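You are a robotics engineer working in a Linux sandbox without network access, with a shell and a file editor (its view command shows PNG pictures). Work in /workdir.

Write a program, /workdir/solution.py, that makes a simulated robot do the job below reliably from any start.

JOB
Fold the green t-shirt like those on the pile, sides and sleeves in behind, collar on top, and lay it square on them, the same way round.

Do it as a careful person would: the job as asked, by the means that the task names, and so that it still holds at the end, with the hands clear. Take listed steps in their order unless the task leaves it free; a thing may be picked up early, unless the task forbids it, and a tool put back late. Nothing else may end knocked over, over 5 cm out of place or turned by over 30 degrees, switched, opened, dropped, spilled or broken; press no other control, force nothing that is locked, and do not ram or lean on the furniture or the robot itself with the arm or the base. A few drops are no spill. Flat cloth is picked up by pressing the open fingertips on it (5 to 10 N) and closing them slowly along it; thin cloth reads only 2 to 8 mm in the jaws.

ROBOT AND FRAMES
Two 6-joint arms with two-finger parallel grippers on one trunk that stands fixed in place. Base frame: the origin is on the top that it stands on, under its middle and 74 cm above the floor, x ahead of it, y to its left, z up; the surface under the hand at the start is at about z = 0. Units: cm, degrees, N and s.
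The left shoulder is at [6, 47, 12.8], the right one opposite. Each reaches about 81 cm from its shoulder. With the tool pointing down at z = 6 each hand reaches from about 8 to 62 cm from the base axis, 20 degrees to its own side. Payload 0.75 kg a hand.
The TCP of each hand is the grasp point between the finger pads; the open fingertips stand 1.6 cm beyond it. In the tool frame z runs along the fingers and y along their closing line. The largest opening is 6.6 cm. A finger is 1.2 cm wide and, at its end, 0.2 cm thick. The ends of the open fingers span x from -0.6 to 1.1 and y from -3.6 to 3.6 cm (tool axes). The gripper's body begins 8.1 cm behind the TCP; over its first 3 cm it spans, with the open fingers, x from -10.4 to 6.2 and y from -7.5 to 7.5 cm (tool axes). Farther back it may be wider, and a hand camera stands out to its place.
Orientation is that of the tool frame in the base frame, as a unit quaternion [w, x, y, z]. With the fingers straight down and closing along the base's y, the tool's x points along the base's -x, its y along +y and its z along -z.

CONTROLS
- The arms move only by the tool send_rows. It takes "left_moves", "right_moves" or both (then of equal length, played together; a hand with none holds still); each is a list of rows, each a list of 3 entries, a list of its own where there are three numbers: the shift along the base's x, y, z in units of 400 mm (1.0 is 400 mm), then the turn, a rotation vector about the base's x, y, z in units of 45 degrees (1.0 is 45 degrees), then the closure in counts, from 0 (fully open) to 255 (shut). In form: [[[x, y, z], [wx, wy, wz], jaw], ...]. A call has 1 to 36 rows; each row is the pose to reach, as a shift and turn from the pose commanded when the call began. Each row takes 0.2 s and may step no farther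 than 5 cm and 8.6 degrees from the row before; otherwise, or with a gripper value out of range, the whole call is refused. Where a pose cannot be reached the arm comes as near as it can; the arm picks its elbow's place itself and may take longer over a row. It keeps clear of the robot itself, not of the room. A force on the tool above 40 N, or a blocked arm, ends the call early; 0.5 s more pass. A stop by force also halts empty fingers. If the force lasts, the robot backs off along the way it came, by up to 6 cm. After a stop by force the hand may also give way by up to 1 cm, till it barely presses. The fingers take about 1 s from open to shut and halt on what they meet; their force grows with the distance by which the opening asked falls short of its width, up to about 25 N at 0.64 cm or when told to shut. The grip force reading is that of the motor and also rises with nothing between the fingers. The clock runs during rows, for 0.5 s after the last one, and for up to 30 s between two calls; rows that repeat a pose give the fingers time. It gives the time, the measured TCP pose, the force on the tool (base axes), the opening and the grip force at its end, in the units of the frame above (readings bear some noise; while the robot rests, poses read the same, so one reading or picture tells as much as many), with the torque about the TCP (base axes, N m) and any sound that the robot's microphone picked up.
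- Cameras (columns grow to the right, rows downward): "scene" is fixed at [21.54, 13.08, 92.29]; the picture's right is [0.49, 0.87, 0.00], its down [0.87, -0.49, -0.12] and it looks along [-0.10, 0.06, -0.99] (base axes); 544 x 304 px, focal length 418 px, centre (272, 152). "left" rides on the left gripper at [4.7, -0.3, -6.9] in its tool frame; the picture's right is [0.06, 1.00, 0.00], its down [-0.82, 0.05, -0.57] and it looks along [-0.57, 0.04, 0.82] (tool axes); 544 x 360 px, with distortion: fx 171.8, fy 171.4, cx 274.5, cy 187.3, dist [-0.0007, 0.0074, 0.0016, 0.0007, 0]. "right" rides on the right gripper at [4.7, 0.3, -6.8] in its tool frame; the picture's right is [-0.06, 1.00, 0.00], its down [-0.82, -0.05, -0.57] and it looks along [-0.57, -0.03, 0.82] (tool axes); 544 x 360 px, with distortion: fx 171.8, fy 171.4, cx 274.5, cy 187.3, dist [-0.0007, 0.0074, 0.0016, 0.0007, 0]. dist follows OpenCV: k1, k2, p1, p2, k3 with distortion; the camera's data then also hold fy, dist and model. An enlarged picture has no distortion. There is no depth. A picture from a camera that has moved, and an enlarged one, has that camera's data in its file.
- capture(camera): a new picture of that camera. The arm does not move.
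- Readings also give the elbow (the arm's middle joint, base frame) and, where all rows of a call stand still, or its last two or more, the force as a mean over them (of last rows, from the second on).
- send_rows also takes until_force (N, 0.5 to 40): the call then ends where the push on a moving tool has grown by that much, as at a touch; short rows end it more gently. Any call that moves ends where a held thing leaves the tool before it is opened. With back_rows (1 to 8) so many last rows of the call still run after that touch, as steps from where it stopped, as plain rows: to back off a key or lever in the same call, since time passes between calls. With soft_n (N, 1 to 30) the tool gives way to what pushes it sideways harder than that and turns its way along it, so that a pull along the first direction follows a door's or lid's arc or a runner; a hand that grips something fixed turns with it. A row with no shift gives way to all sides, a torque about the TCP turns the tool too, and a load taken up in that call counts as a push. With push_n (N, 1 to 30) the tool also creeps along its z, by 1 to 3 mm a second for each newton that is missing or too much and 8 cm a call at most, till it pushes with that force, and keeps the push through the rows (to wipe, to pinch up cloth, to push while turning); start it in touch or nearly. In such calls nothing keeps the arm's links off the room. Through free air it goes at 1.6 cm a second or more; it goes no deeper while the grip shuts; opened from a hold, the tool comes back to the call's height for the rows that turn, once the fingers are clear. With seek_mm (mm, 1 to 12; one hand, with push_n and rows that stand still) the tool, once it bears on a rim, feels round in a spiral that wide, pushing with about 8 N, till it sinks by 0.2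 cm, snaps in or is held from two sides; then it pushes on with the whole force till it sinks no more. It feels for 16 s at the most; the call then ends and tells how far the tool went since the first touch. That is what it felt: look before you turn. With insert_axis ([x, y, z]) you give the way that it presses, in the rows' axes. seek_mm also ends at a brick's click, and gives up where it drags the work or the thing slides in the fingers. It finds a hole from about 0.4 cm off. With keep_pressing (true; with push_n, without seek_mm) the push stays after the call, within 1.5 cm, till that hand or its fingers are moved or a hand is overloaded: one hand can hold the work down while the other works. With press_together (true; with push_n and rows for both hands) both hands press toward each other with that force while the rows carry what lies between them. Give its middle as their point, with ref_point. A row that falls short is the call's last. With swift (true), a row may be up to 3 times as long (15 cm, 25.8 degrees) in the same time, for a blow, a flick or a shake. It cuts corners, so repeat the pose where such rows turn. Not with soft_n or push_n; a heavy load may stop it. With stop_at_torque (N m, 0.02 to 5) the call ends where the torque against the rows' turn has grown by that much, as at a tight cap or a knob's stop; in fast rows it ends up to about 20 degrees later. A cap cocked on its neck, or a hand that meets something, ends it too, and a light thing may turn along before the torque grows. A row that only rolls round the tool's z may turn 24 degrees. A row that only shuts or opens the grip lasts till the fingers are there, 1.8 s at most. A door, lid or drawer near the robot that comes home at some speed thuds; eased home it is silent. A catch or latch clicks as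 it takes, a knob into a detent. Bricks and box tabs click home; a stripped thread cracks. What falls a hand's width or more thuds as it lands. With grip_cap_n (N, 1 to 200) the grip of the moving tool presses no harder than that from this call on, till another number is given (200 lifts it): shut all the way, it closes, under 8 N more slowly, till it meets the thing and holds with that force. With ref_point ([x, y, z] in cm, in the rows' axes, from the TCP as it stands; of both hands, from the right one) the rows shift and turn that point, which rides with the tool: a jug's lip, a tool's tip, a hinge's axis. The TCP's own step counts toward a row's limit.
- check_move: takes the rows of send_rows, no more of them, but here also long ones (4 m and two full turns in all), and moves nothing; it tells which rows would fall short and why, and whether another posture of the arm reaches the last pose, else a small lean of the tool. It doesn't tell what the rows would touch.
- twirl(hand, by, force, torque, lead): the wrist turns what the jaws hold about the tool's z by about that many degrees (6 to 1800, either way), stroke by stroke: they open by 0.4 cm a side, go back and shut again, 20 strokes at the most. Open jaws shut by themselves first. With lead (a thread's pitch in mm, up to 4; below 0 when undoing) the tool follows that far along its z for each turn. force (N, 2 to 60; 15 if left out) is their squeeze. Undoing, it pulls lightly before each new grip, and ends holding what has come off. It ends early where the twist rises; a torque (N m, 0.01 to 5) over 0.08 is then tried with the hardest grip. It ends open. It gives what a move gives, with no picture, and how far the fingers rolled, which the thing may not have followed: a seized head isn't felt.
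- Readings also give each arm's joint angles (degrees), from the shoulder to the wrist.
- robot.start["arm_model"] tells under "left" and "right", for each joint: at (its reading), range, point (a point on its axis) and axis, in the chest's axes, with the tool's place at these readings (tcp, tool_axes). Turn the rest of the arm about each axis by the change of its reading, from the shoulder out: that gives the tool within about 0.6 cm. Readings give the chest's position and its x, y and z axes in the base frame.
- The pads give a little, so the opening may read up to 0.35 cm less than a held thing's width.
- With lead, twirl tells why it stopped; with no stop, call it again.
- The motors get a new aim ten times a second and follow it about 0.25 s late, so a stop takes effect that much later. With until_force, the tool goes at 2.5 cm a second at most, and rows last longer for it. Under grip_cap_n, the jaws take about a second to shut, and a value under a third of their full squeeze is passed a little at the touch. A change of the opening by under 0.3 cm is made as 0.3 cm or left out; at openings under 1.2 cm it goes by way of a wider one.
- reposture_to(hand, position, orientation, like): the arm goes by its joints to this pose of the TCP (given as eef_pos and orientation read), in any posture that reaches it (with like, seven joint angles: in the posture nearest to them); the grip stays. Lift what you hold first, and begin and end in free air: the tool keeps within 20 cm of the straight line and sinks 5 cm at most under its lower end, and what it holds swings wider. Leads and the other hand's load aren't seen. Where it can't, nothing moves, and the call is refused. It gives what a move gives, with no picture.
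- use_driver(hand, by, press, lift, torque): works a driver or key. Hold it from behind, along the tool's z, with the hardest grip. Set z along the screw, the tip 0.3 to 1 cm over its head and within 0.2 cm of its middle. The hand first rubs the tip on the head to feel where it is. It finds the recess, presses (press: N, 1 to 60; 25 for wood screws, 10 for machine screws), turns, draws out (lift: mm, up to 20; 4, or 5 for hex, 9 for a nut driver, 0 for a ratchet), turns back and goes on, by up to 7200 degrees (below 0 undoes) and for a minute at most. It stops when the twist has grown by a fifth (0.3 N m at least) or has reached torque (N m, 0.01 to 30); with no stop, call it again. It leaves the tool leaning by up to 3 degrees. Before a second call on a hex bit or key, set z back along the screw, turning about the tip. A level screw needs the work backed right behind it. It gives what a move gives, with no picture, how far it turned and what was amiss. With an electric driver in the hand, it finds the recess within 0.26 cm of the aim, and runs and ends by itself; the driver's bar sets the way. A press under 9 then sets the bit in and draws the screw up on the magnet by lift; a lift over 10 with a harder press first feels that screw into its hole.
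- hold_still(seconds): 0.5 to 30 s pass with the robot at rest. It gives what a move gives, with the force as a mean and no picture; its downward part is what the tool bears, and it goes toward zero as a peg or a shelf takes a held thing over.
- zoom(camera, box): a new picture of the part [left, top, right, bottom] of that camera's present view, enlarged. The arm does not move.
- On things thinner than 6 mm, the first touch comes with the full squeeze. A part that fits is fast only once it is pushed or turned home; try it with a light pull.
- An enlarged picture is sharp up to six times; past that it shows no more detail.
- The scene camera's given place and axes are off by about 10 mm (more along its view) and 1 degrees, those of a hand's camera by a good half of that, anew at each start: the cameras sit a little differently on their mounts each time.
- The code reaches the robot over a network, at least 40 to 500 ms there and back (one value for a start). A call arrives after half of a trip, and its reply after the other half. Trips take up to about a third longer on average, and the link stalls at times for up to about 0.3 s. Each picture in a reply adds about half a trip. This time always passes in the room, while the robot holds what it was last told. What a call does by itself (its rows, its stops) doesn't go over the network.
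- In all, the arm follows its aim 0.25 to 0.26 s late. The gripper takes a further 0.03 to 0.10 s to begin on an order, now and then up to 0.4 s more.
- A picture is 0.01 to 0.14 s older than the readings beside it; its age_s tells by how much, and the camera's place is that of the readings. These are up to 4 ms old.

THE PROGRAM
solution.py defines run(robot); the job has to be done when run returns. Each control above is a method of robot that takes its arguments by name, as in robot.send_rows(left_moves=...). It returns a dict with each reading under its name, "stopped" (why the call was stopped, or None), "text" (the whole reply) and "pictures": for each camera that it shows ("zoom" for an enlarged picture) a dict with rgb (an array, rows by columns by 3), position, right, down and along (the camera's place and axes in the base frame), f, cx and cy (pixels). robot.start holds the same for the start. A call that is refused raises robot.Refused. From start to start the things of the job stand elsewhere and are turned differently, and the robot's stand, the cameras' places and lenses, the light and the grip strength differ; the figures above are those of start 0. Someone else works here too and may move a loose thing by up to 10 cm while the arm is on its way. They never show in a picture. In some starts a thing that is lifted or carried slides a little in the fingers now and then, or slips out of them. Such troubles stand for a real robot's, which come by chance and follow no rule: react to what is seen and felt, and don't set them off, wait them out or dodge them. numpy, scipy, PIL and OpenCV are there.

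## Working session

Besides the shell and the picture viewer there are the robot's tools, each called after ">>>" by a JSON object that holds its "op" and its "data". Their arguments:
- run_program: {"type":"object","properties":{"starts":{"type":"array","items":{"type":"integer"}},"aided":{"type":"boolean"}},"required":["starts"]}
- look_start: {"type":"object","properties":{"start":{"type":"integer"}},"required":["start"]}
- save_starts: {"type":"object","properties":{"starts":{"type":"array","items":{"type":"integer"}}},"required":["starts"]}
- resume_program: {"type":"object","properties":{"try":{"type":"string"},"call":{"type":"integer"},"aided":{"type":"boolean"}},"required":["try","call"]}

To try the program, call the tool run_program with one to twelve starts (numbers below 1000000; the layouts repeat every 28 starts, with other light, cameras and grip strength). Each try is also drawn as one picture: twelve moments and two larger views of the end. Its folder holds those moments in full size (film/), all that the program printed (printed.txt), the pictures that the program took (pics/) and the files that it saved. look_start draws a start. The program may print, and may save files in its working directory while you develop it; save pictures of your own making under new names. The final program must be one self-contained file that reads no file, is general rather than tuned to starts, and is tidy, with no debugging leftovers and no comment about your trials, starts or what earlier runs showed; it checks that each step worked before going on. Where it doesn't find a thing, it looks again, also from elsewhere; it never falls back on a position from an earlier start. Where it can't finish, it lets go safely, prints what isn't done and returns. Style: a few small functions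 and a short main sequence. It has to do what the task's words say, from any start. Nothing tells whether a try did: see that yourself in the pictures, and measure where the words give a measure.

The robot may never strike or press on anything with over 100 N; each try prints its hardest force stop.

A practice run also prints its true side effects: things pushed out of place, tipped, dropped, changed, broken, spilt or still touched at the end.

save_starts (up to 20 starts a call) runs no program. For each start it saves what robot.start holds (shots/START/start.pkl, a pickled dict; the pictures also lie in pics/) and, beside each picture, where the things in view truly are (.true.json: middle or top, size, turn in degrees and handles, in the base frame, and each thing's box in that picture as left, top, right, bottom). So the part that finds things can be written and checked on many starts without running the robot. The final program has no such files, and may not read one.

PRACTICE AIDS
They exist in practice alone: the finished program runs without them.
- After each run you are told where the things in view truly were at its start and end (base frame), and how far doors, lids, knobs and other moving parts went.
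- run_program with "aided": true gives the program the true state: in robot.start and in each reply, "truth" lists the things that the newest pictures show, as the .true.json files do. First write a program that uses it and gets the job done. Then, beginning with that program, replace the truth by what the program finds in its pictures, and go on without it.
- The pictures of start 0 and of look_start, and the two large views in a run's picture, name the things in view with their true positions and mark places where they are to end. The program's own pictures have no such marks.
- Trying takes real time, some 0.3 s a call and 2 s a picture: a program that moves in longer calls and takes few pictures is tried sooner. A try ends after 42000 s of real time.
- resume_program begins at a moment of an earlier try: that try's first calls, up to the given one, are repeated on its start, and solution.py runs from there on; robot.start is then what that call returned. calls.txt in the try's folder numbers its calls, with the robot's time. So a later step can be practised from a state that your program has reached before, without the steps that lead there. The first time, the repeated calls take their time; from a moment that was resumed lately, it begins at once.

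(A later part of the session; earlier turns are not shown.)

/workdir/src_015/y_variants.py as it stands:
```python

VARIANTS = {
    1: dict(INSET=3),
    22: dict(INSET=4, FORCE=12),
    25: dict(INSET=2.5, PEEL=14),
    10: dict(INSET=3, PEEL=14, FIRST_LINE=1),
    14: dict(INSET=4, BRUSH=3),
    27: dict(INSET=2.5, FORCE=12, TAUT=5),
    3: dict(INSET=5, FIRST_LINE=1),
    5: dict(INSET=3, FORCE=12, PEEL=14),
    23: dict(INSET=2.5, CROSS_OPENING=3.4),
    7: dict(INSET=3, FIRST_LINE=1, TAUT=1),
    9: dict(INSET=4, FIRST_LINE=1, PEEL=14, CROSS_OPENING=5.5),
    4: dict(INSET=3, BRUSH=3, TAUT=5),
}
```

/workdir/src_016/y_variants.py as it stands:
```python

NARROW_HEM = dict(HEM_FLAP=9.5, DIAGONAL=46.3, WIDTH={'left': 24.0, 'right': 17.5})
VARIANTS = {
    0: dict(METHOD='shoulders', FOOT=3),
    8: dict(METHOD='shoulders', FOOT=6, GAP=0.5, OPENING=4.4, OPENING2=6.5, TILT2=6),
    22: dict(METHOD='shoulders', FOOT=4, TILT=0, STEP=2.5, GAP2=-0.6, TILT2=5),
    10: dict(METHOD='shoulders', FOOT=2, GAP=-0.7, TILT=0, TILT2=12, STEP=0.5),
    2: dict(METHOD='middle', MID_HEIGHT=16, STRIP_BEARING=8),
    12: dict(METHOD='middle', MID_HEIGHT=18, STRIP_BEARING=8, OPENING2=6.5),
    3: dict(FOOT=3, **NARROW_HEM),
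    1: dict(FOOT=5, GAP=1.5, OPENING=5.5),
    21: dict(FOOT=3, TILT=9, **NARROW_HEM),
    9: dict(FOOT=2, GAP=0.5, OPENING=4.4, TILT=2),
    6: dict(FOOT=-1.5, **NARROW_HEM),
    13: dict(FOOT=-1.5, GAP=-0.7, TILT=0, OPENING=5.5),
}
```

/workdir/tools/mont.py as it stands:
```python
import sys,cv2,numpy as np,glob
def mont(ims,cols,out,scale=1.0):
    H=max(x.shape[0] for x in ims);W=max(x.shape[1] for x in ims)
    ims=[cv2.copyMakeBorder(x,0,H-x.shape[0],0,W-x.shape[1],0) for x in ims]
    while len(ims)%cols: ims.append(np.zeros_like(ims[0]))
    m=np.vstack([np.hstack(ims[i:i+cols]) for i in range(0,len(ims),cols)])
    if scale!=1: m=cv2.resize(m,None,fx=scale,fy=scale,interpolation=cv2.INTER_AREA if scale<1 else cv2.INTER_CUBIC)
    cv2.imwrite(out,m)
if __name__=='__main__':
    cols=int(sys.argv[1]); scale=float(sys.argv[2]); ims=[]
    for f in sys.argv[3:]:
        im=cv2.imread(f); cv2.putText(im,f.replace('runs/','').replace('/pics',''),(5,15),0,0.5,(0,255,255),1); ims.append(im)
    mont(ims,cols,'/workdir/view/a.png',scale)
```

```bash
cd /workdir; cat src/y_variants.py src/z_dbg.py; cat tools/key.sh tools/crop.py tools/show.py build.sh; ls runs | tail -15; nproc; free -g
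```

```text
NARROW_HEM = dict(HEM_FLAP=9.5, DIAGONAL=46.3, WIDTH={'left': 23.8, 'right': 17})
VARIANTS = {
    2: dict(FOOT=0.5),
    12: dict(FOOT=1.5, LOW=13, **NARROW_HEM),
    3: dict(FOOT=-0.5, **NARROW_HEM),
    22: dict(FOOT=0.5, STEER=45, **NARROW_HEM),
    9: dict(FOOT=1.5, STEER=45),
    8: dict(FOOT=0.5, LOW=16.5, **NARROW_HEM),
    14: dict(FOOT=0.5, STEER=30, FOLD_AT=25.3),
    5: dict(FOOT=4, STEER=45),
    13: dict(FOOT=4, **NARROW_HEM),
    1: dict(FOOT=0.5, LOW=12, RIDE=13, FOLD_AT=25.3, **NARROW_HEM),
    27: dict(FOOT=1, RIDE=16.5),
    6: dict(FOOT=4, LOW=16, STEER=60, **NARROW_HEM),
}

# ---------------------------------------------------------------- development only
import os, pickle, time
STRAINS = []
def say(*a):
    with open('log.txt', 'a') as f: print(*a, file=f)
def snap(arms, camera, name):
    arms.robot.label = name; arms.robot.capture(camera=camera)
class Logged:
    def __init__(s, robot):
        s.r, s.start, s.Refused, s.n, s.t0, s.label, s.arms = robot, robot.start, robot.Refused, 0, time.time(), None, None
        s.reading = {k: v for k, v in robot.start.items() if k != 'pictures'}
    def note(s, what, o, t):
        s.n += 1; msg = f"#{s.n} {what} t={o.get('time')} real={time.time()-t:.0f}/{time.time()-s.t0:.0f}"
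        if 'rows' in what:
            s.reading = {k: v for k, v in o.items() if k != 'pictures'}
            for h in s.last:
                at = read_pose(o, h, s.last[h][3])
                msg += f" | {h[0]} {s.last[h].round(1).tolist()} err={(at-s.last[h]).round(1).tolist()} F={o[h+'_wrist_force']} w={o[h+'_gripper_width']}"
        for l in o['text'].split('\n'):
            if any(k in l for k in ('out of reach', 'stopped', 'sound', 'heard', 'left the', 'slip', 'short', 'leant')): msg += '\n    !! ' + l
        g = [x for x in o.get('truth') or [] if 'green' in x['name']]
        if g and 'rows' in what: g = g[0]; msg += f"\n      own={g.get('own_corners')} neck={g.get('neck')}"
        say(msg); return o
    def send_rows(s, **k):
        t = time.time(); n = len(k.get('left_moves') or k['right_moves']); return s.note(f'{stage()} rows={n}', s.r.send_rows(**k), t)
    def check_move(s, **k):
        t = time.time(); return s.note('check', s.r.check_move(**k), t)
    def capture(s, camera):
        t = time.time(); o = s.note('cap ' + camera, s.r.capture(camera=camera), t)
        name = s.label or stage(); s.label = None
        pickle.dump(dict(pic=o['pictures'][camera], truth=o.get('truth'), reading=s.reading, n=s.n), open(f'{s.n:03d}_{name}_{camera}.pkl', 'wb'))
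        return o
    def __getattr__(s, k): return getattr(s.r, k)
def stage():
    import sys
    f = sys._getframe(); names = []
    while f: names.append(f.f_code.co_name); f = f.f_back
    names = [n for n in names if n not in ('stage', 'send_rows', 'capture', 'move', 'picture', 'run', '_run', '<module>', 'set_jaws') and n in globals()]
    return '.'.join(names[::-1][-2:]).replace('_', '') or 'run'
_moves = Arms.moves
def _logged_moves(self, rows):
    self.robot.last = rows[-1]; return _moves(self, rows)
Arms.moves = _logged_moves
def start_id(robot):
    for i in range(30):
        s = pickle.load(open(f'/workdir/shots/{i}/start.pkl', 'rb'))
        if np.allclose(s['pictures']['scene']['position'], robot.start['pictures']['scene']['position'], atol=0.05): return i
_run = run
def run(robot):
    sid = int(os.getcwd().split('start')[-1]) if 'start' in os.getcwd() else start_id(robot)
    v = VARIANTS.get(sid, {}); globals().update(v); say('START', sid, v)
    try: _run(Logged(robot))
    except Exception:
        import traceback; say(traceback.format_exc()); raise
#!/bin/bash
# key.sh run starts...
r=$1; shift
for s in "$@"; do echo "== $s"; grep -E '^(START|GRASP|STRIP|PILE|DROPS|FAILED|RESULT|NOTE)|!! (stopped|the .* leant|.*out of reach)' /workdir/runs/${r}_start$s/log.txt | sed -E 's/np.float64//g; s/array//g; s/([0-9]\.[0-9][0-9])[0-9]+/\1/g; s/ +/ /g' | cut -c1-200; done
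"""crop.py out cols half files...: enlarged crops of scene pkl pictures around the yellow/green middle of truth or a given point"""
import sys,pickle,cv2,numpy as np,os; sys.path.insert(0,'/workdir/tools')
from mont import mont
ims=[]; half=int(sys.argv[3])
for f in sys.argv[4:]:
    d=pickle.load(open(f,'rb')); p=d['pic']; rgb=p['rgb'].astype(int)
    g=(rgb[...,1]>rgb[...,0]+18)&(rgb[...,1]>rgb[...,2]+8)
    ys,xs=np.nonzero(g); cx,cy=(np.median(xs),np.median(ys)) if len(xs) else (272,152)
    S=int(os.environ.get('S',400))
    M=np.array([[S/2/half,0,S/2-cx*S/2/half],[0,S/2/half,S/2-cy*S/2/half]])
    im=cv2.warpAffine(np.ascontiguousarray(p['rgb'][...,::-1]),M,(S,S),flags=cv2.INTER_CUBIC)
    im=np.clip(im*1.3,0,255).astype(np.uint8)
    cv2.putText(im,f.split('runs/')[-1][:-4].replace('_start','/'),(4,14),0,.45,(0,0,255),1); ims.append(im)
mont(ims,int(sys.argv[2]),sys.argv[1])
"""show.py out cols scale files...: raw pictures of pkl files"""
import sys,pickle,cv2,numpy as np; sys.path.insert(0,'/workdir/tools')
from mont import mont
ims=[]
for f in sys.argv[4:]:
    im=cv2.resize(np.ascontiguousarray(pickle.load(open(f,'rb'))['pic']['rgb'][...,::-1]),None,fx=float(sys.argv[3]),fy=float(sys.argv[3]),interpolation=cv2.INTER_CUBIC)
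    im=np.pad(im,((0,int(360*float(sys.argv[3]))-im.shape[0]+1),(0,0),(0,0)))[:int(360*float(sys.argv[3]))]
    cv2.putText(im,f.split('runs/')[-1][:-4].replace('_start','/'),(4,14),0,.45,(0,0,255),1); ims.append(im)
mont(ims,int(sys.argv[2]),sys.argv[1])
#!/bin/bash
# ./build.sh dev | final
cd /workdir
if [ "$1" = final ]; then cat src/[a-e]_*.py | grep -v '#DBG' > ${2:-solution.py}; else cat src/[a-z]_*.py > ${2:-solution.py}; fi
python3 -m py_compile ${2:-solution.py} && wc -l ${2:-solution.py}
016_start6
016_start8
016_start9
017_start1
017_start12
017_start13
017_start14
017_start2
017_start22
017_start27
017_start3
017_start5
017_start6
017_start8
017_start9
2
               total        used        free      shared  buff/cache   available
Mem:               3           0           3           0           0           3
Swap:              0           0           0
```

```bash
cd /workdir; tools/key.sh 017 2 12 3 22 9 8 14 5 13 1 27 6; ls runs/017_start8/*.pkl runs/017_start27/*.pkl runs/017_start14/*.pkl | xargs -n1 basename | tr '\n' ' '
```

```text
== 2
START 2 {'FOOT': 0.5}
GRASP {'left': ([4.0, 16.8, 0.0, 3.0, 0.0, 0.0], [-0.0, -0.1, 0.1], 0.44)}
GRASP {'right': ([30.4, 18.6, 0.7, 38.9, 31.1, 25.1], [-0.4, 0.6, 0.6], 0.33)}
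GRASP {'left': ([41.7, 11.4, 0.0, -151.4, 0.0, 0.0], [0.1, -0.1, 0.2], 0.44)}
STRIP Oblong(middle=([27.48, 13.59]), up=([0.98, 0.15]), length=(46.66), width=(19.89), sticks_out=(1.02))
PILE Oblong(middle=([ 12.64, -22.90]), up=([0.98, 0.18]), length=(23.58), width=(20.45), sticks_out=(0.34))
DROPS {'left': [10.3, -15.8, 5.1, -91.4, -2.9, -37.9], 'right': [12.0, -29.4, 5.1, 90.6, -21.6, -4.1]} {'left': (7.64), 'right': (-7.64)} 0.0
GRASP {'left': ([25.4, 20.6, 0.5, -81.3, 4.2, -27.7], [0.1, -0.3, 0.1], 0.77), 'right': ([28.1, 9.0, 0.5, 98.7, -4.2, 27.7], [-0.1, 0.2, 0.8], 0.62)}
== 12
START 12 {'FOOT': 1.5, 'LOW': 13, 'HEM_FLAP': 9.5, 'DIAGONAL': 46.3, 'WIDTH': {'left': 23.8, 'right': 17}}
GRASP {'left': ([10.5, 4.4, 0.0, 25.5, 0.0, 0.0], [0.5, -0.8, -0.1], 0.56)}
GRASP {'right': ([30.2, 16.8, 0.7, 31.7, 34.0, 21.0], [-0.1, 0.4, -0.4], 0.44)}
GRASP {'left': ([42.5, 13.3, 0.0, -154.6, 0.0, 0.0], [0.2, 0.0, 0.1], 0.31)}
STRIP Oblong(middle=([29.54, 17.25]), up=([0.98, 0.16]), length=(46.90), width=(19.03), sticks_out=(1.03))
PILE Oblong(middle=([ 19.10, -19.23]), up=([0.95, 0.29]), length=(23.40), width=(20.30), sticks_out=(0.35))
DROPS {'left': [15.2, -16.6, 5.1, -84.6, 1.6, -38.0], 'right': [19.8, -29.4, 5.1, 97.4, -21.0, -6.6]} {'left': (7.21), 'right': (-7.21)} 0.0
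GRASP {'left': ([26.7, 20.9, 0.5, -80.5, 4.6, -27.6], [0.2, -0.2, -0.0], 0.7), 'right': ([30.3, 8.6, 0.5, 99.5, -4.6, 27.6], [-0.1, 0.5, 0.4], 0.73)}
== 3
START 3 {'FOOT': -0.5, 'HEM_FLAP': 9.5, 'DIAGONAL': 46.3, 'WIDTH': {'left': 23.8, 'right': 17}}
GRASP {'left': ([8.0, 15.7, 0.0, 11.6, 0.0, 0.0], [-0.0, -0.2, 0.5], 0.36)}
GRASP {'right': ([32.0, 14.9, 0.6, 36.8, 25.6, 19.2], [0.4, 0.2, 0.1], 0.38)}
GRASP {'left': ([42.4, 13.7, 0.0, -153.2, 0.0, 0.0], [0.4, -0.1, 0.3], 0.5)}
STRIP Oblong(middle=([31.57, 14.99]), up=([0.98, 0.14]), length=(47.05), width=(19.25), sticks_out=(0.59))
PILE Oblong(middle=([ 14.66, -24.98]), up=([0.99, 0.01]), length=(23.32), width=(20.48), sticks_out=(0.36))
DROPS {'left': [10.5, -18.0, 5.1, -101.2, -9.3, -36.8], 'right': [9.2, -31.6, 5.1, 80.8, -22.0, -0.3]} {'left': (7.32), 'right': (-6.82)} 0.0
GRASP {'left': ([28.1, 21.0, 0.5, -81.6, 4.1, -27.7], [0.2, -0.1, 0.5], 0.68), 'right': ([30.6, 8.3, 0.5, 98.4, -4.1, 27.7], [0.1, 0.2, 1.1], 0.62)}
== 22
START 22 {'FOOT': 0.5, 'STEER': 45, 'HEM_FLAP': 9.5, 'DIAGONAL': 46.3, 'WIDTH': {'left': 23.8, 'right': 17}}
GRASP {'left': ([6.4, 15.2, 0.0, -1.5, 0.0, 0.0], [-0.0, -0.3, -0.4], 0.42)}
GRASP {'right': ([26.9, 19.9, 0.8, 35.9, 35.6, 25.8], [0.5, 0.0, -0.2], 0.42)}
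GRASP {'left': ([40.8, 13.0, 0.0, -158.3, 0.0, 0.0], [0.2, -0.0, -0.2], 0.22)}
STRIP Oblong(middle=([29.61, 14.39]), up=([0.99, 0.13]), length=(46.57), width=(20.11), sticks_out=(1.05))
PILE Oblong(middle=([ 3.90, -24.45]), up=([0.99, 0.01]), length=(23.78), width=(20.91), sticks_out=(0.42))
DROPS {'left': [4.6, -15.1, 5.1, -101.3, -12.7, -36.0], 'right': [4.3, -32.3, 5.1, 80.7, -22.0, -0.3]} {'left': (7.75), 'right': (-7.75)} 0.0
GRASP {'left': ([26.7, 21.5, 0.5, -82.2, 3.8, -27.7], [0.3, -0.2, -0.4], 0.22), 'right': ([30.2, 7.1, 0.5, 97.8, -3.8, 27.7], [0.2, 0.4, -0.5], 0.74)}
== 9
START 9 {'FOOT': 1.5, 'STEER': 45}
GRASP {'left': ([4.2, 15.5, 0.0, -22.4, 0.0, 0.0], [-0.1, -0.1, 0.1], 0.43)}
GRASP {'right': ([30.1, 15.8, 0.7, 25.2, 36.2, 17.1], [0.0, 0.5, 0.5], 0.4)}
GRASP {'left': ([40.9, 11.0, 0.0, -156.0, 0.0, 0.0], [0.2, -0.1, 0.1], 0.4)}
STRIP Oblong(middle=([31.67 , 12.03]), up=([0.98, 0.17]), length=(47.81), width=(20.86), sticks_out=(1.55))
PILE Oblong(middle=([ 11.55, -24.13]), up=([ 0.94, -0.33]), length=(23.69), width=(20.65), sticks_out=(0.42))
DROPS {'left': [11.3, -13.2, 5.1, -121.5, -21.5, -31.3], 'right': [6.3, -28.6, 5.1, 60.5, -20.7, 7.4]} {'left': (8.13), 'right': (-8.13)} 0.0
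GRASP {'left': ([27.3, 21.2, 0.5, -79.6, 5.0, -27.5], [0.3, -0.2, 0.1], 0.61), 'right': ([30.3, 7.0, 0.5, 100.4, -5.0, 27.5], [0.4, 0.3, 0.1], 0.6)}
== 8
START 8 {'FOOT': 0.5, 'LOW': 16.5, 'HEM_FLAP': 9.5, 'DIAGONAL': 46.3, 'WIDTH': {'left': 23.8, 'right': 17}}
GRASP {'left': ([10.9, 18.8, 0.0, -6.6, 0.0, 0.0], [-0.1, -0.2, 0.0], 0.41)}
GRASP {'right': ([27.0, 14.7, 0.4, 58.7, 10.4, 17.1], [0.8, 0.3, 0.0], 0.32)}
GRASP {'left': ([35.0, 4.3, 0.0, -174.5, 0.0, 0.0], [0.1, -0.3, 0.0], 0.67)}
 !! stopped in row 13 (left hand): the held thing left the tool; the commanded pose is now the measured one
FAILED the cloth slipped from the fingers
== 14
START 14 {'FOOT': 0.5, 'STEER': 30, 'FOLD_AT': 25.3}
GRASP {'left': ([11.6, 18.5, 0.0, -19.2, 0.0, 0.0], [-0.1, -0.2, 0.1], 0.43)}
GRASP {'right': ([31.1, 14.4, 0.5, 36.9, 22.4, 16.8], [0.3, 0.3, 0.3], 0.41)}
GRASP {'left': ([41.9, 11.4, 0.0, -154.7, 0.0, 0.0], [0.2, -0.1, 0.2], 0.34)}
FAILED the shirt is partly hidden
== 5
START 5 {'FOOT': 4, 'STEER': 45}
GRASP {'left': ([9.1, 18.1, 0.0, 1.2, 0.0, 0.0], [-0.0, -0.6, 0.1], 0.64)}
GRASP {'right': ([32.1, 12.8, 0.4, 32.3, 20.3, 12.8], [0.2, 0.1, 0.0], 0.44)}
GRASP {'left': ([42.3, 10.2, 0.0, -157.8, 0.0, 0.0], [0.1, -0.2, 0.3], 0.36)}
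STRIP Oblong(middle=([32.76, 14.31]), up=([0.99, 0.13]), length=(48.14), width=(20.58), sticks_out=(0.69))
PILE Oblong(middle=([ 18.71, -23.07]), up=([0.86, 0.49]), length=(24.29), width=(21.08), sticks_out=(0.33))
DROPS {'left': [10.5, -17.3, 5.1, -72.1, 7.5, -36.7], 'right': [17.0, -27.2, 5.1, 109.9, -19.1, -11.0]} {'left': (7.99), 'right': (-5.24)} 0.36
GRASP {'left': ([28.9, 21.4, 0.5, -82.2, 3.8, -27.7], [0.2, -0.1, 0.6], 0.64), 'right': ([29.7, 10.9, 0.6, 97.8, -4.4, 31.7], [0.2, 0.4, 0.3], 0.56)}
== 13
START 13 {'FOOT': 4, 'HEM_FLAP': 9.5, 'DIAGONAL': 46.3, 'WIDTH': {'left': 23.8, 'right': 17}}
GRASP {'left': ([6.4, 13.8, 0.0, 15.3, 0.0, 0.0], [0.1, -0.3, -0.1], 0.44)}
GRASP {'right': ([30.3, 15.3, 0.6, 29.9, 27.7, 15.9], [0.1, 0.1, 0.0], 0.37)}
GRASP {'left': ([41.5, 13.3, 0.0, -155.5, 0.0, 0.0], [0.1, 0.0, 0.0], 0.45)}
STRIP Oblong(middle=([31.69, 17.06]), up=([0.98 , 0.16]), length=(48.20), width=(20.53), sticks_out=(1.20))
PILE Oblong(middle=([ 11.86, -21.27 ]), up=([0.98, 0.17]), length=(24.07), width=(21.44), sticks_out=(0.46))
DROPS {'left': [8.3, -14.3, 5.1, -92.0, -3.3, -37.9], 'right': [11.4, -30.5, 5.1, 90.0, -21.7, -3.8]} {'left': (7.96), 'right': (-7.71)} 0.0
GRASP {'left': ([27.5, 21.8, 0.5, -80.3, 4.7, -27.6], [0.1, -0.2, -0.1], 0.76), 'right': ([30.1, 8.5, 0.5, 99.7, -4.7, 27.6], [0.1, 0.4, -0.3], 0.64)}
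== 1
START 1 {'FOOT': 0.5, 'LOW': 12, 'RIDE': 13, 'FOLD_AT': 25.3, 'HEM_FLAP': 9.5, 'DIAGONAL': 46.3, 'WIDTH': {'left': 23.8, 'right': 17}}
GRASP {'left': ([2.5, 17.6, 0.0, 18.0, 0.0, 0.0], [-0.3, -0.0, -0.3], 0.38)}
GRASP {'right': ([28.9, 19.4, 0.8, 33.6, 36.7, 24.3], [0.2, 0.5, 0.1], 0.36)}
GRASP {'left': ([43.1, 13.9, 0.0, -152.5, 0.0, 0.0], [0.2, -0.2, -0.0], 0.34)}
STRIP Oblong(middle=([27.64, 14.42]), up=([0.98, 0.16]), length=(46.18), width=(18.70), sticks_out=(1.25))
PILE Oblong(middle=([ 5.60, -25.44]), up=([0.95, 0.28]), length=(23.78), width=(20.65), sticks_out=(0.22))
DROPS {'left': [2.8, -16.3, 5.1, -87.0, -10.2, -37.6], 'right': [4.5, -31.2, 5.1, 94.9, -27.0, -3.9]} {'left': (7.05), 'right': (-5.80)} 0.44
GRASP {'left': ([25.8, 21.0, 0.5, -80.7, 4.5, -27.6], [0.2, -0.1, 0.0], 0.67), 'right': ([27.9, 9.7, 0.5, 99.3, -4.5, 27.6], [-0.0, 0.4, 0.5], 0.79)}
== 27
START 27 {'FOOT': 1, 'RIDE': 16.5}
GRASP {'left': ([2.2, 23.2, 0.0, -21.9, 0.0, 0.0], [0.0, -0.2, 0.3], 0.38)}
GRASP {'right': ([28.9, 19.8, 0.8, 39.8, 33.8, 28.2], [0.8, 0.2, 0.6], 0.64)}
GRASP {'left': ([35.1, 6.5, 0.0, -154.3, 0.0, 0.0], [0.1, 0.0, 0.4], 0.48)}
 !! stopped in row 18 (left hand): the held thing left the tool; the commanded pose is now the measured one
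FAILED the cloth slipped from the fingers
== 6
START 6 {'FOOT': 4, 'LOW': 16, 'STEER': 60, 'HEM_FLAP': 9.5, 'DIAGONAL': 46.3, 'WIDTH': {'left': 23.8, 'right': 17}}
GRASP {'left': ([8.5, 18.8, 0.0, -19.2, 0.0, 0.0], [-0.1, -0.2, 0.2], 0.6)}
GRASP {'right': ([32.2, 15.4, 0.6, 24.4, 32.8, 14.8], [0.1, 0.6, -0.3], 0.49)}
GRASP {'left': ([41.6, 10.7, 0.0, -153.9, 0.0, 0.0], [0.2, -0.2, 0.3], 0.42)}
STRIP Oblong(middle=([30.99, 13.81]), up=([0.98, 0.16]), length=(46.64), width=(19.36), sticks_out=(1.27))
PILE Oblong(middle=([ 17.57 , -25.48]), up=([ 0.96, -0.26]), length=(23.69), width=(20.68), sticks_out=(0.41))
DROPS {'left': [15.5, -16.7, 5.1, -117.6, -19.4, -32.7], 'right': [11.8, -30.8, 5.1, 64.4, -21.2, 5.9]} {'left': (7.38), 'right': (-7.38)} 0.0
GRASP {'left': ([27.6, 21.4, 0.5, -80.5, 4.6, -27.6], [0.3, 0.1, 0.5], 0.62), 'right': ([28.9, 8.6, 0.5, 99.5, -4.6, 27.6], [-0.2, 0.4, -0.4], 0.62)}
002_run_left.pkl 003_run_right.pkl 004_survey_scene.pkl 006_takesleeve.survey_scene.pkl 008_takesleeve.survey_left.pkl 011_pinch.lineup_left.pkl 014_pinch.lineup_left.pkl 020_takehem.survey_scene.pkl 023_pinch.lineup_right.pkl 026_pinch.lineup_right.pkl 033_takeshoulder.survey_scene.pkl 036_pinch.lineup_left.pkl 039_pinch.lineup_left.pkl 043_sidehang_scene.pkl 049_layonpile.survey_scene.pkl 051_layonpile.survey_left.pkl 053_layonpile.survey_left.pkl 055_layonpile.survey_left.pkl 056_failed_scene.pkl 002_run_left.pkl 003_run_right.pkl 004_survey_scene.pkl 006_takesleeve.survey_scene.pkl 009_pinch.lineup_left.pkl 012_pinch.lineup_left.pkl 018_takehem.survey_scene.pkl 023_takehem.survey_scene.pkl 028_takehem.survey_scene.pkl 031_pinch.lineup_right.pkl 034_pinch.lineup_right.pkl 041_takeshoulder.survey_scene.pkl 044_pinch.lineup_left.pkl 047_pinch.lineup_left.pkl 051_failed_scene.pkl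 002_run_left.pkl 003_run_right.pkl 004_survey_scene.pkl 006_survey_right.pkl 008_takesleeve.survey_scene.pkl 011_pinch.lineup_left.pkl 014_pinch.lineup_left.pkl 020_takehem.survey_scene.pkl 022_takehem.survey_right.pkl 027_takehem.survey_scene.pkl 032_takehem.survey_scene.pkl 035_pinch.lineup_right.pkl 038_pinch.lineup_right.pkl 045_takeshoulder.survey_scene.pkl 047_takeshoulder.survey_left.pkl 050_pinch.lineup_left.pkl 053_pinch.lineup_left.pkl 057_failed_scene.pkl 
```

```bash
cd /workdir; python3 tools/show.py /tmp/a.png 3 1.0 runs/017_start8/0{20,22,27,32,45,47,57}*.pkl runs/017_start27/0{18,23,28,41,51}*.pkl; python3 tools/show.py /tmp/b.png 3 1.0 runs/017_start14/0{49,51,53,55}*.pkl
```

```text
(no output)
```

View /tmp/a.png

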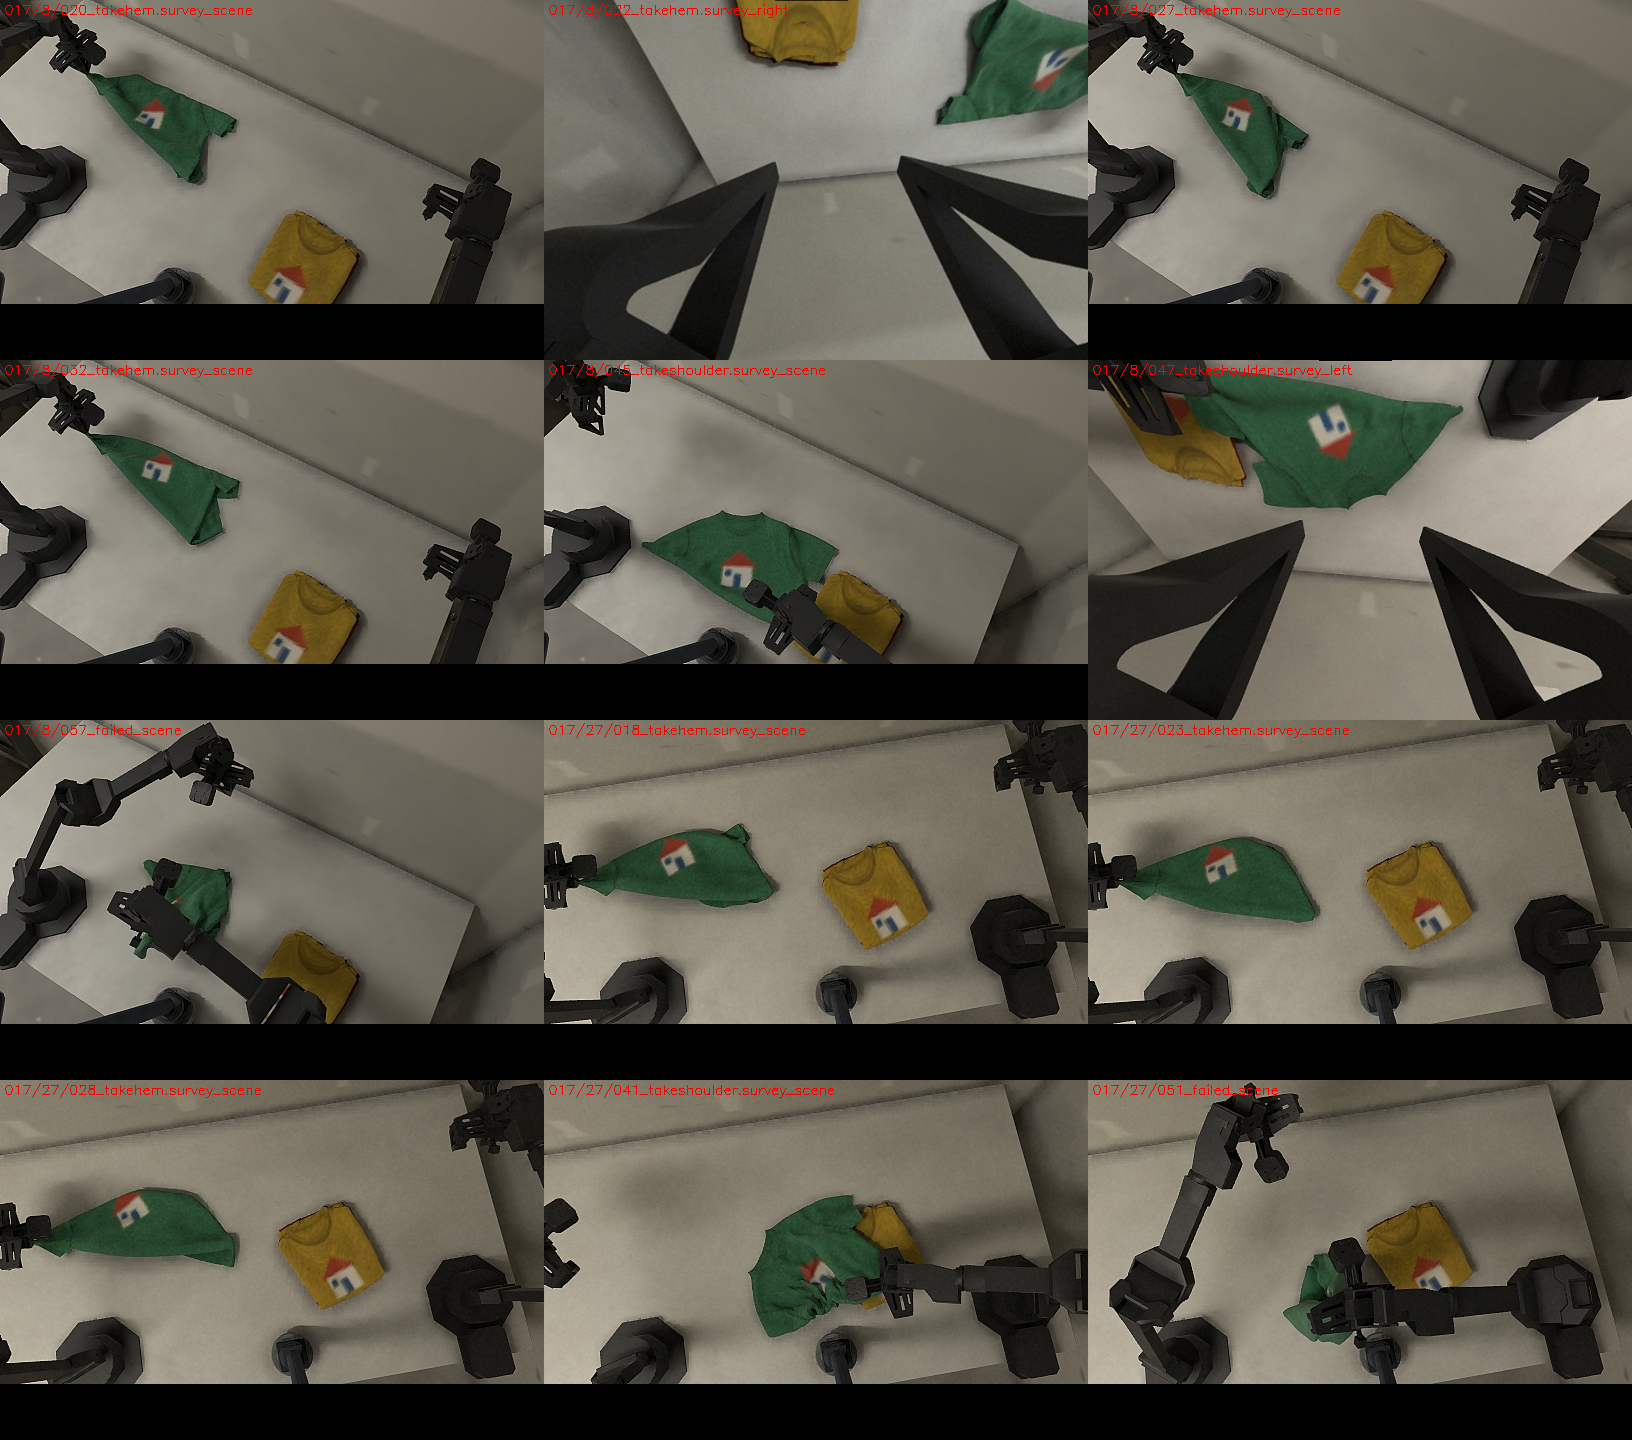

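View /tmp/b.png

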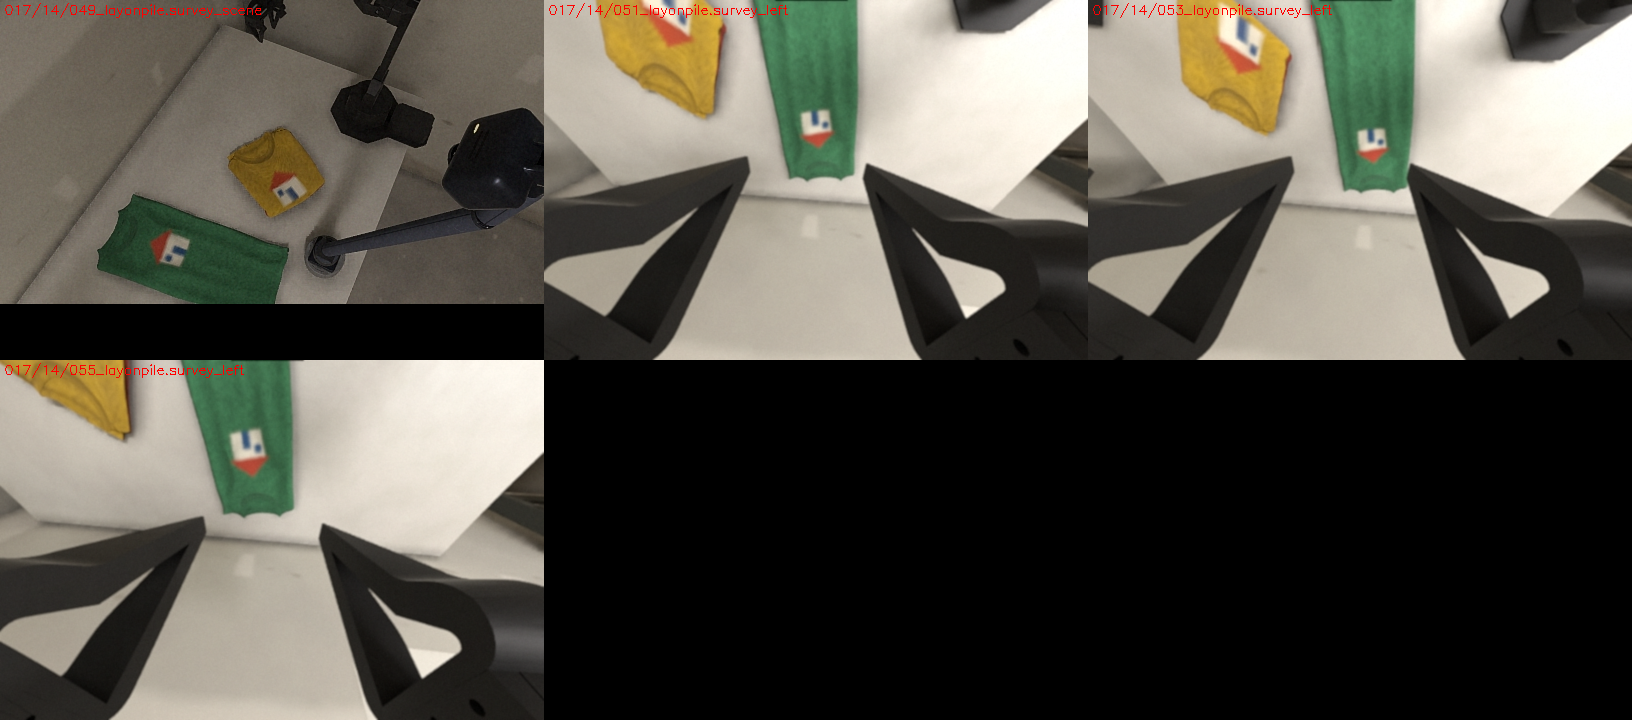

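```bash
cd /workdir; for r in 010 011 012 013 014 015 016 017; do for d in runs/${r}_start*; do [ -f $d/log.txt ] || continue; n=$(ls $d/*takehem.survey_scene.pkl 2>/dev/null | wc -l); f=$(grep -E '^FAILED' $d/log.txt | cut -c8-40); s=$(grep -c 'left the tool' $d/log.txt); t=$(grep -o 'real=[0-9]*/[0-9]*' $d/log.txt | tail -1 | cut -d/ -f2); echo -n "${d#runs/${r}_start}:$n${f:+[$f]}$([ $s -gt 0 ] && echo '*slip') "; done; echo " <- $r ($t s)"; done
```

```text
1:0[the shirt is partly hidden] 13:0[stopped in row 3 (left hand): the] 15:0[stopped in row 3 (left hand): the] 2:0[stopped in row 3 (left hand): the] 20:0[stopped in row 3 (left hand): the] 22:0[stopped in row 3 (left hand): the] 3:0[stopped in row 3 (left hand): the] 4:0[stopped in row 3 (left hand): the] 5:0[stopped in row 3 (left hand): the] 6:0[stopped in row 3 (left hand): the] 7:0[stopped in row 3 (left hand): the] 9:0[stopped in row 3 (left hand): the]  <- 010 (78 s)
0:5[the hem could not be picked up] 10:0[stopped in row 3 (left hand): the] 11:0[stopped in row 3 (left hand): the] 12:0[stopped in row 3 (left hand): the] 14:0[stopped in row 3 (left hand): the] 16:1[the right hand cannot get there] 19:0[stopped in row 3 (left hand): the] 23:0[stopped in row 3 (left hand): the] 24:0[stopped in row 3 (left hand): the] 25:0[the arms do not get there] 27:0[stopped in row 3 (left hand): the] 8:0[stopped in row 3 (left hand): the]  <- 011 (83 s)
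1:1[stopped in row 1 (left hand): the] 12:1[the arms do not get there] 2:1[stopped in row 6 (left hand): the] 22:1 23:1[the right hand cannot get there] 25:1[stopped in row 15 (right hand): t] 3:1[the right hand cannot get there] 4:1 5:1 6:1 7:5[the hem could not be picked up] 9:2[stopped in row 12 (right hand): t]  <- 012 (4154 s)
1:0 10:0 11:0 23:0 25:0[stopped in row 10 (right hand): t] 3:0  <- 013 (199 s)
1:0 25:0  <- 014 (11 s)
1:1 10:1 14:1 22:1 23:1 25:1 27:1 3:1[the right hand cannot get there] 4:1[the cloth slipped from the finger]*slip 5:1 7:4 9:1  <- 015 (4193 s)
0:4[the shoulder does not lie flat] 1:1 10:1[the print on the shirt does not s] 12:1 13:1[the cloth slipped from the finger]*slip 2:1 21:1[the corners could not be picked u] 22:1[the print on the shirt does not s] 3:1 6:1[the corners could not be picked u] 8:1[the print on the shirt does not s] 9:1  <- 016 (4218 s)
1:1 12:1 13:1 14:1[the shirt is partly hidden] 2:1 22:1 27:3[the cloth slipped from the finger]*slip 3:1 5:1 6:1 8:3[the cloth slipped from the finger]*slip 9:1  <- 017 (5061 s)
```

```bash
cd /workdir; grep -E '^#' runs/017_start3/log.txt | sed -E 's/ \| .*//' | awk '{printf "%s; ", $0} END {print ""}' | cut -c1-5000; cat runs/017_start3/printed.txt | tail -20; ls runs/017_start3
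```

```text
#1 park rows=8 t=2.3 real=7/7; #2 cap left t=None real=2/9; #3 cap right t=None real=2/11; #4 cap scene t=None real=3/13; #5 park rows=2 t=5.1 real=3/17; #6 cap scene t=None real=2/18; #7 check t=None real=2/20; #8 pinch.lineup rows=12 t=9.2 real=9/29; #9 cap left t=None real=2/31; #10 check t=None real=1/32; #11 pinch.lineup rows=2 t=11.2 real=4/36; #12 cap left t=None real=2/38; #13 takesleeve.pinch rows=3 t=13.1 real=18/56; #14 takesleeve.pinch rows=8 t=18.7 real=293/349; #15 takehem.layinline rows=12 t=22.1 real=190/539; #16 takehem.layinline rows=36 t=30.4 real=268/808; #17 takehem.layinline rows=11 t=33.4 real=122/931; #18 cap scene t=None real=9/940; #19 check t=None real=14/954; #20 pinch.lineup rows=17 t=38.4 real=143/1096; #21 cap right t=None real=11/1107; #22 check t=None real=17/1124; #23 pinch.lineup rows=1 t=40.1 real=39/1163; #24 cap right t=None real=12/1175; #25 takehem.pinch rows=3 t=42.0 real=58/1232; #26 takehem.pinch rows=8 t=45.8 real=216/1449; #27 spread rows=31 t=53.1 real=309/1757; #28 spread.release rows=1 t=55.8 real=90/1848; #29 spread.release rows=2 t=57.0 real=40/1888; #30 spread rows=10 t=59.7 real=82/1970; #31 cap scene t=None real=8/1978; #32 check t=None real=9/1987; #33 pinch.lineup rows=16 t=64.5 real=133/2120; #34 cap left t=None real=8/2128; #35 check t=None real=12/2140; #36 pinch.lineup rows=1 t=66.3 real=34/2174; #37 cap left t=None real=12/2185; #38 takeshoulder.pinch rows=2 t=68.0 real=60/2245; #39 takeshoulder.pinch rows=8 t=75.2 real=387/2632; #40 foldsides rows=29 t=82.0 real=273/2906; #41 cap scene t=None real=10/2916; #42 foldsides rows=36 t=91.0 real=427/3344; #43 foldsides rows=2 t=92.3 real=90/3434; #44 foldsides.release rows=1 t=94.7 real=129/3563; #45 foldsides.release rows=2 t=96.0 real=84/3648; #46 foldsides.park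 rows=20 t=100.9 real=18/3666; #47 cap scene t=None real=2/3668; #48 cap scene t=None real=2/3670; #49 layonpile rows=12 t=105.3 real=8/3678; #50 layonpile.lineup rows=7 t=107.5 real=5/3682; #51 cap left t=None real=2/3684; #52 cap right t=None real=2/3687; #53 layonpile rows=3 t=109.9 real=4/3690; #54 check t=None real=1/3691; #55 check t=None real=1/3692; #56 pinch.lineup rows=12 t=113.7 real=8/3700; #57 cap left t=None real=2/3702; #58 cap right t=None real=2/3704; #59 check t=None real=1/3706; #60 check t=None real=1/3706; #61 pinch.lineup rows=2 t=116.5 real=7/3713; #62 cap left t=None real=8/3721; #63 cap right t=None real=14/3736; #64 layonpile.pinch rows=2 t=118.8 real=42/3778; #65 layonpile.pinch rows=8 t=125.9 real=342/4121; #66 layonpile.carry rows=9 t=128.6 real=121/4241; #67 layonpile.carry rows=3 t=130.0 real=51/4292; #68 cap scene t=None real=9/4301; #69 layonpile.carry rows=7 t=132.9 real=88/4389; #70 cap scene t=None real=9/4397; #71 layonpile.carry rows=16 t=137.5 real=145/4543; #72 cap scene t=None real=11/4554; #73 layonpile.carry rows=6 t=140.0 real=71/4625; #74 cap scene t=None real=11/4636; #75 layonpile.carry rows=8 t=142.9 real=102/4739; #76 layonpile.carry rows=1 t=143.9 real=63/4802; #77 cap scene t=None real=18/4820; #78 layonpile.release rows=1 t=146.5 real=113/4933; #79 layonpile.release rows=2 t=147.7 real=48/4981; #80 layonpile rows=12 t=150.9 real=19/5000; #81 layonpile.park rows=10 t=154.1 real=8/5008; #82 cap scene t=None real=2/5010; 
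002_run_left.pkl
003_run_right.pkl
004_survey_scene.pkl
006_takesleeve.survey_scene.pkl
009_pinch.lineup_left.pkl
012_pinch.lineup_left.pkl
018_takehem.survey_scene.pkl
021_pinch.lineup_right.pkl
024_pinch.lineup_right.pkl
031_takeshoulder.survey_scene.pkl
034_pinch.lineup_left.pkl
037_pinch.lineup_left.pkl
041_sidehang_scene.pkl
047_layonpile.survey_scene.pkl
048_layonpile.survey_scene.pkl
051_layonpile.lineup_left.pkl
052_layonpile.lineup_right.pkl
057_pinch.lineup_left.pkl
058_pinch.lineup_right.pkl
062_pinch.lineup_left.pkl
063_pinch.lineup_right.pkl
068_lifted_scene.pkl
070_flipped_scene.pkl
072_front_scene.pkl
074_ride_scene.pkl
077_placed_scene.pkl
082_end_scene.pkl
calls.txt
film
film.png
log.txt
pics
printed.txt
solution.py
```

```bash
cd /workdir; S=300 python3 tools/crop.py /tmp/a.png 6 110 runs/011_start0/*takesleeve.survey_scene.pkl runs/011_start0/*takehem.survey_scene.pkl runs/012_start7/*takesleeve.survey_scene.pkl runs/012_start7/*takehem.survey_scene.pkl runs/015_start7/*takehem.survey_scene.pkl runs/012_start9/*takehem.survey_scene.pkl  runs/016_start0/*takehem.survey_scene.pkl runs/016_start0/*takeshoulder.survey_scene.pkl runs/015_start7/*takeshoulder.survey_scene.pkl; S=250 python3 tools/crop.py /tmp/b.png 7 110 $(for d in runs/015_start* runs/016_start* runs/017_start*; do ls $d/*takehem.survey_scene.pkl | head -1; done)
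```

```text
(no output)
```

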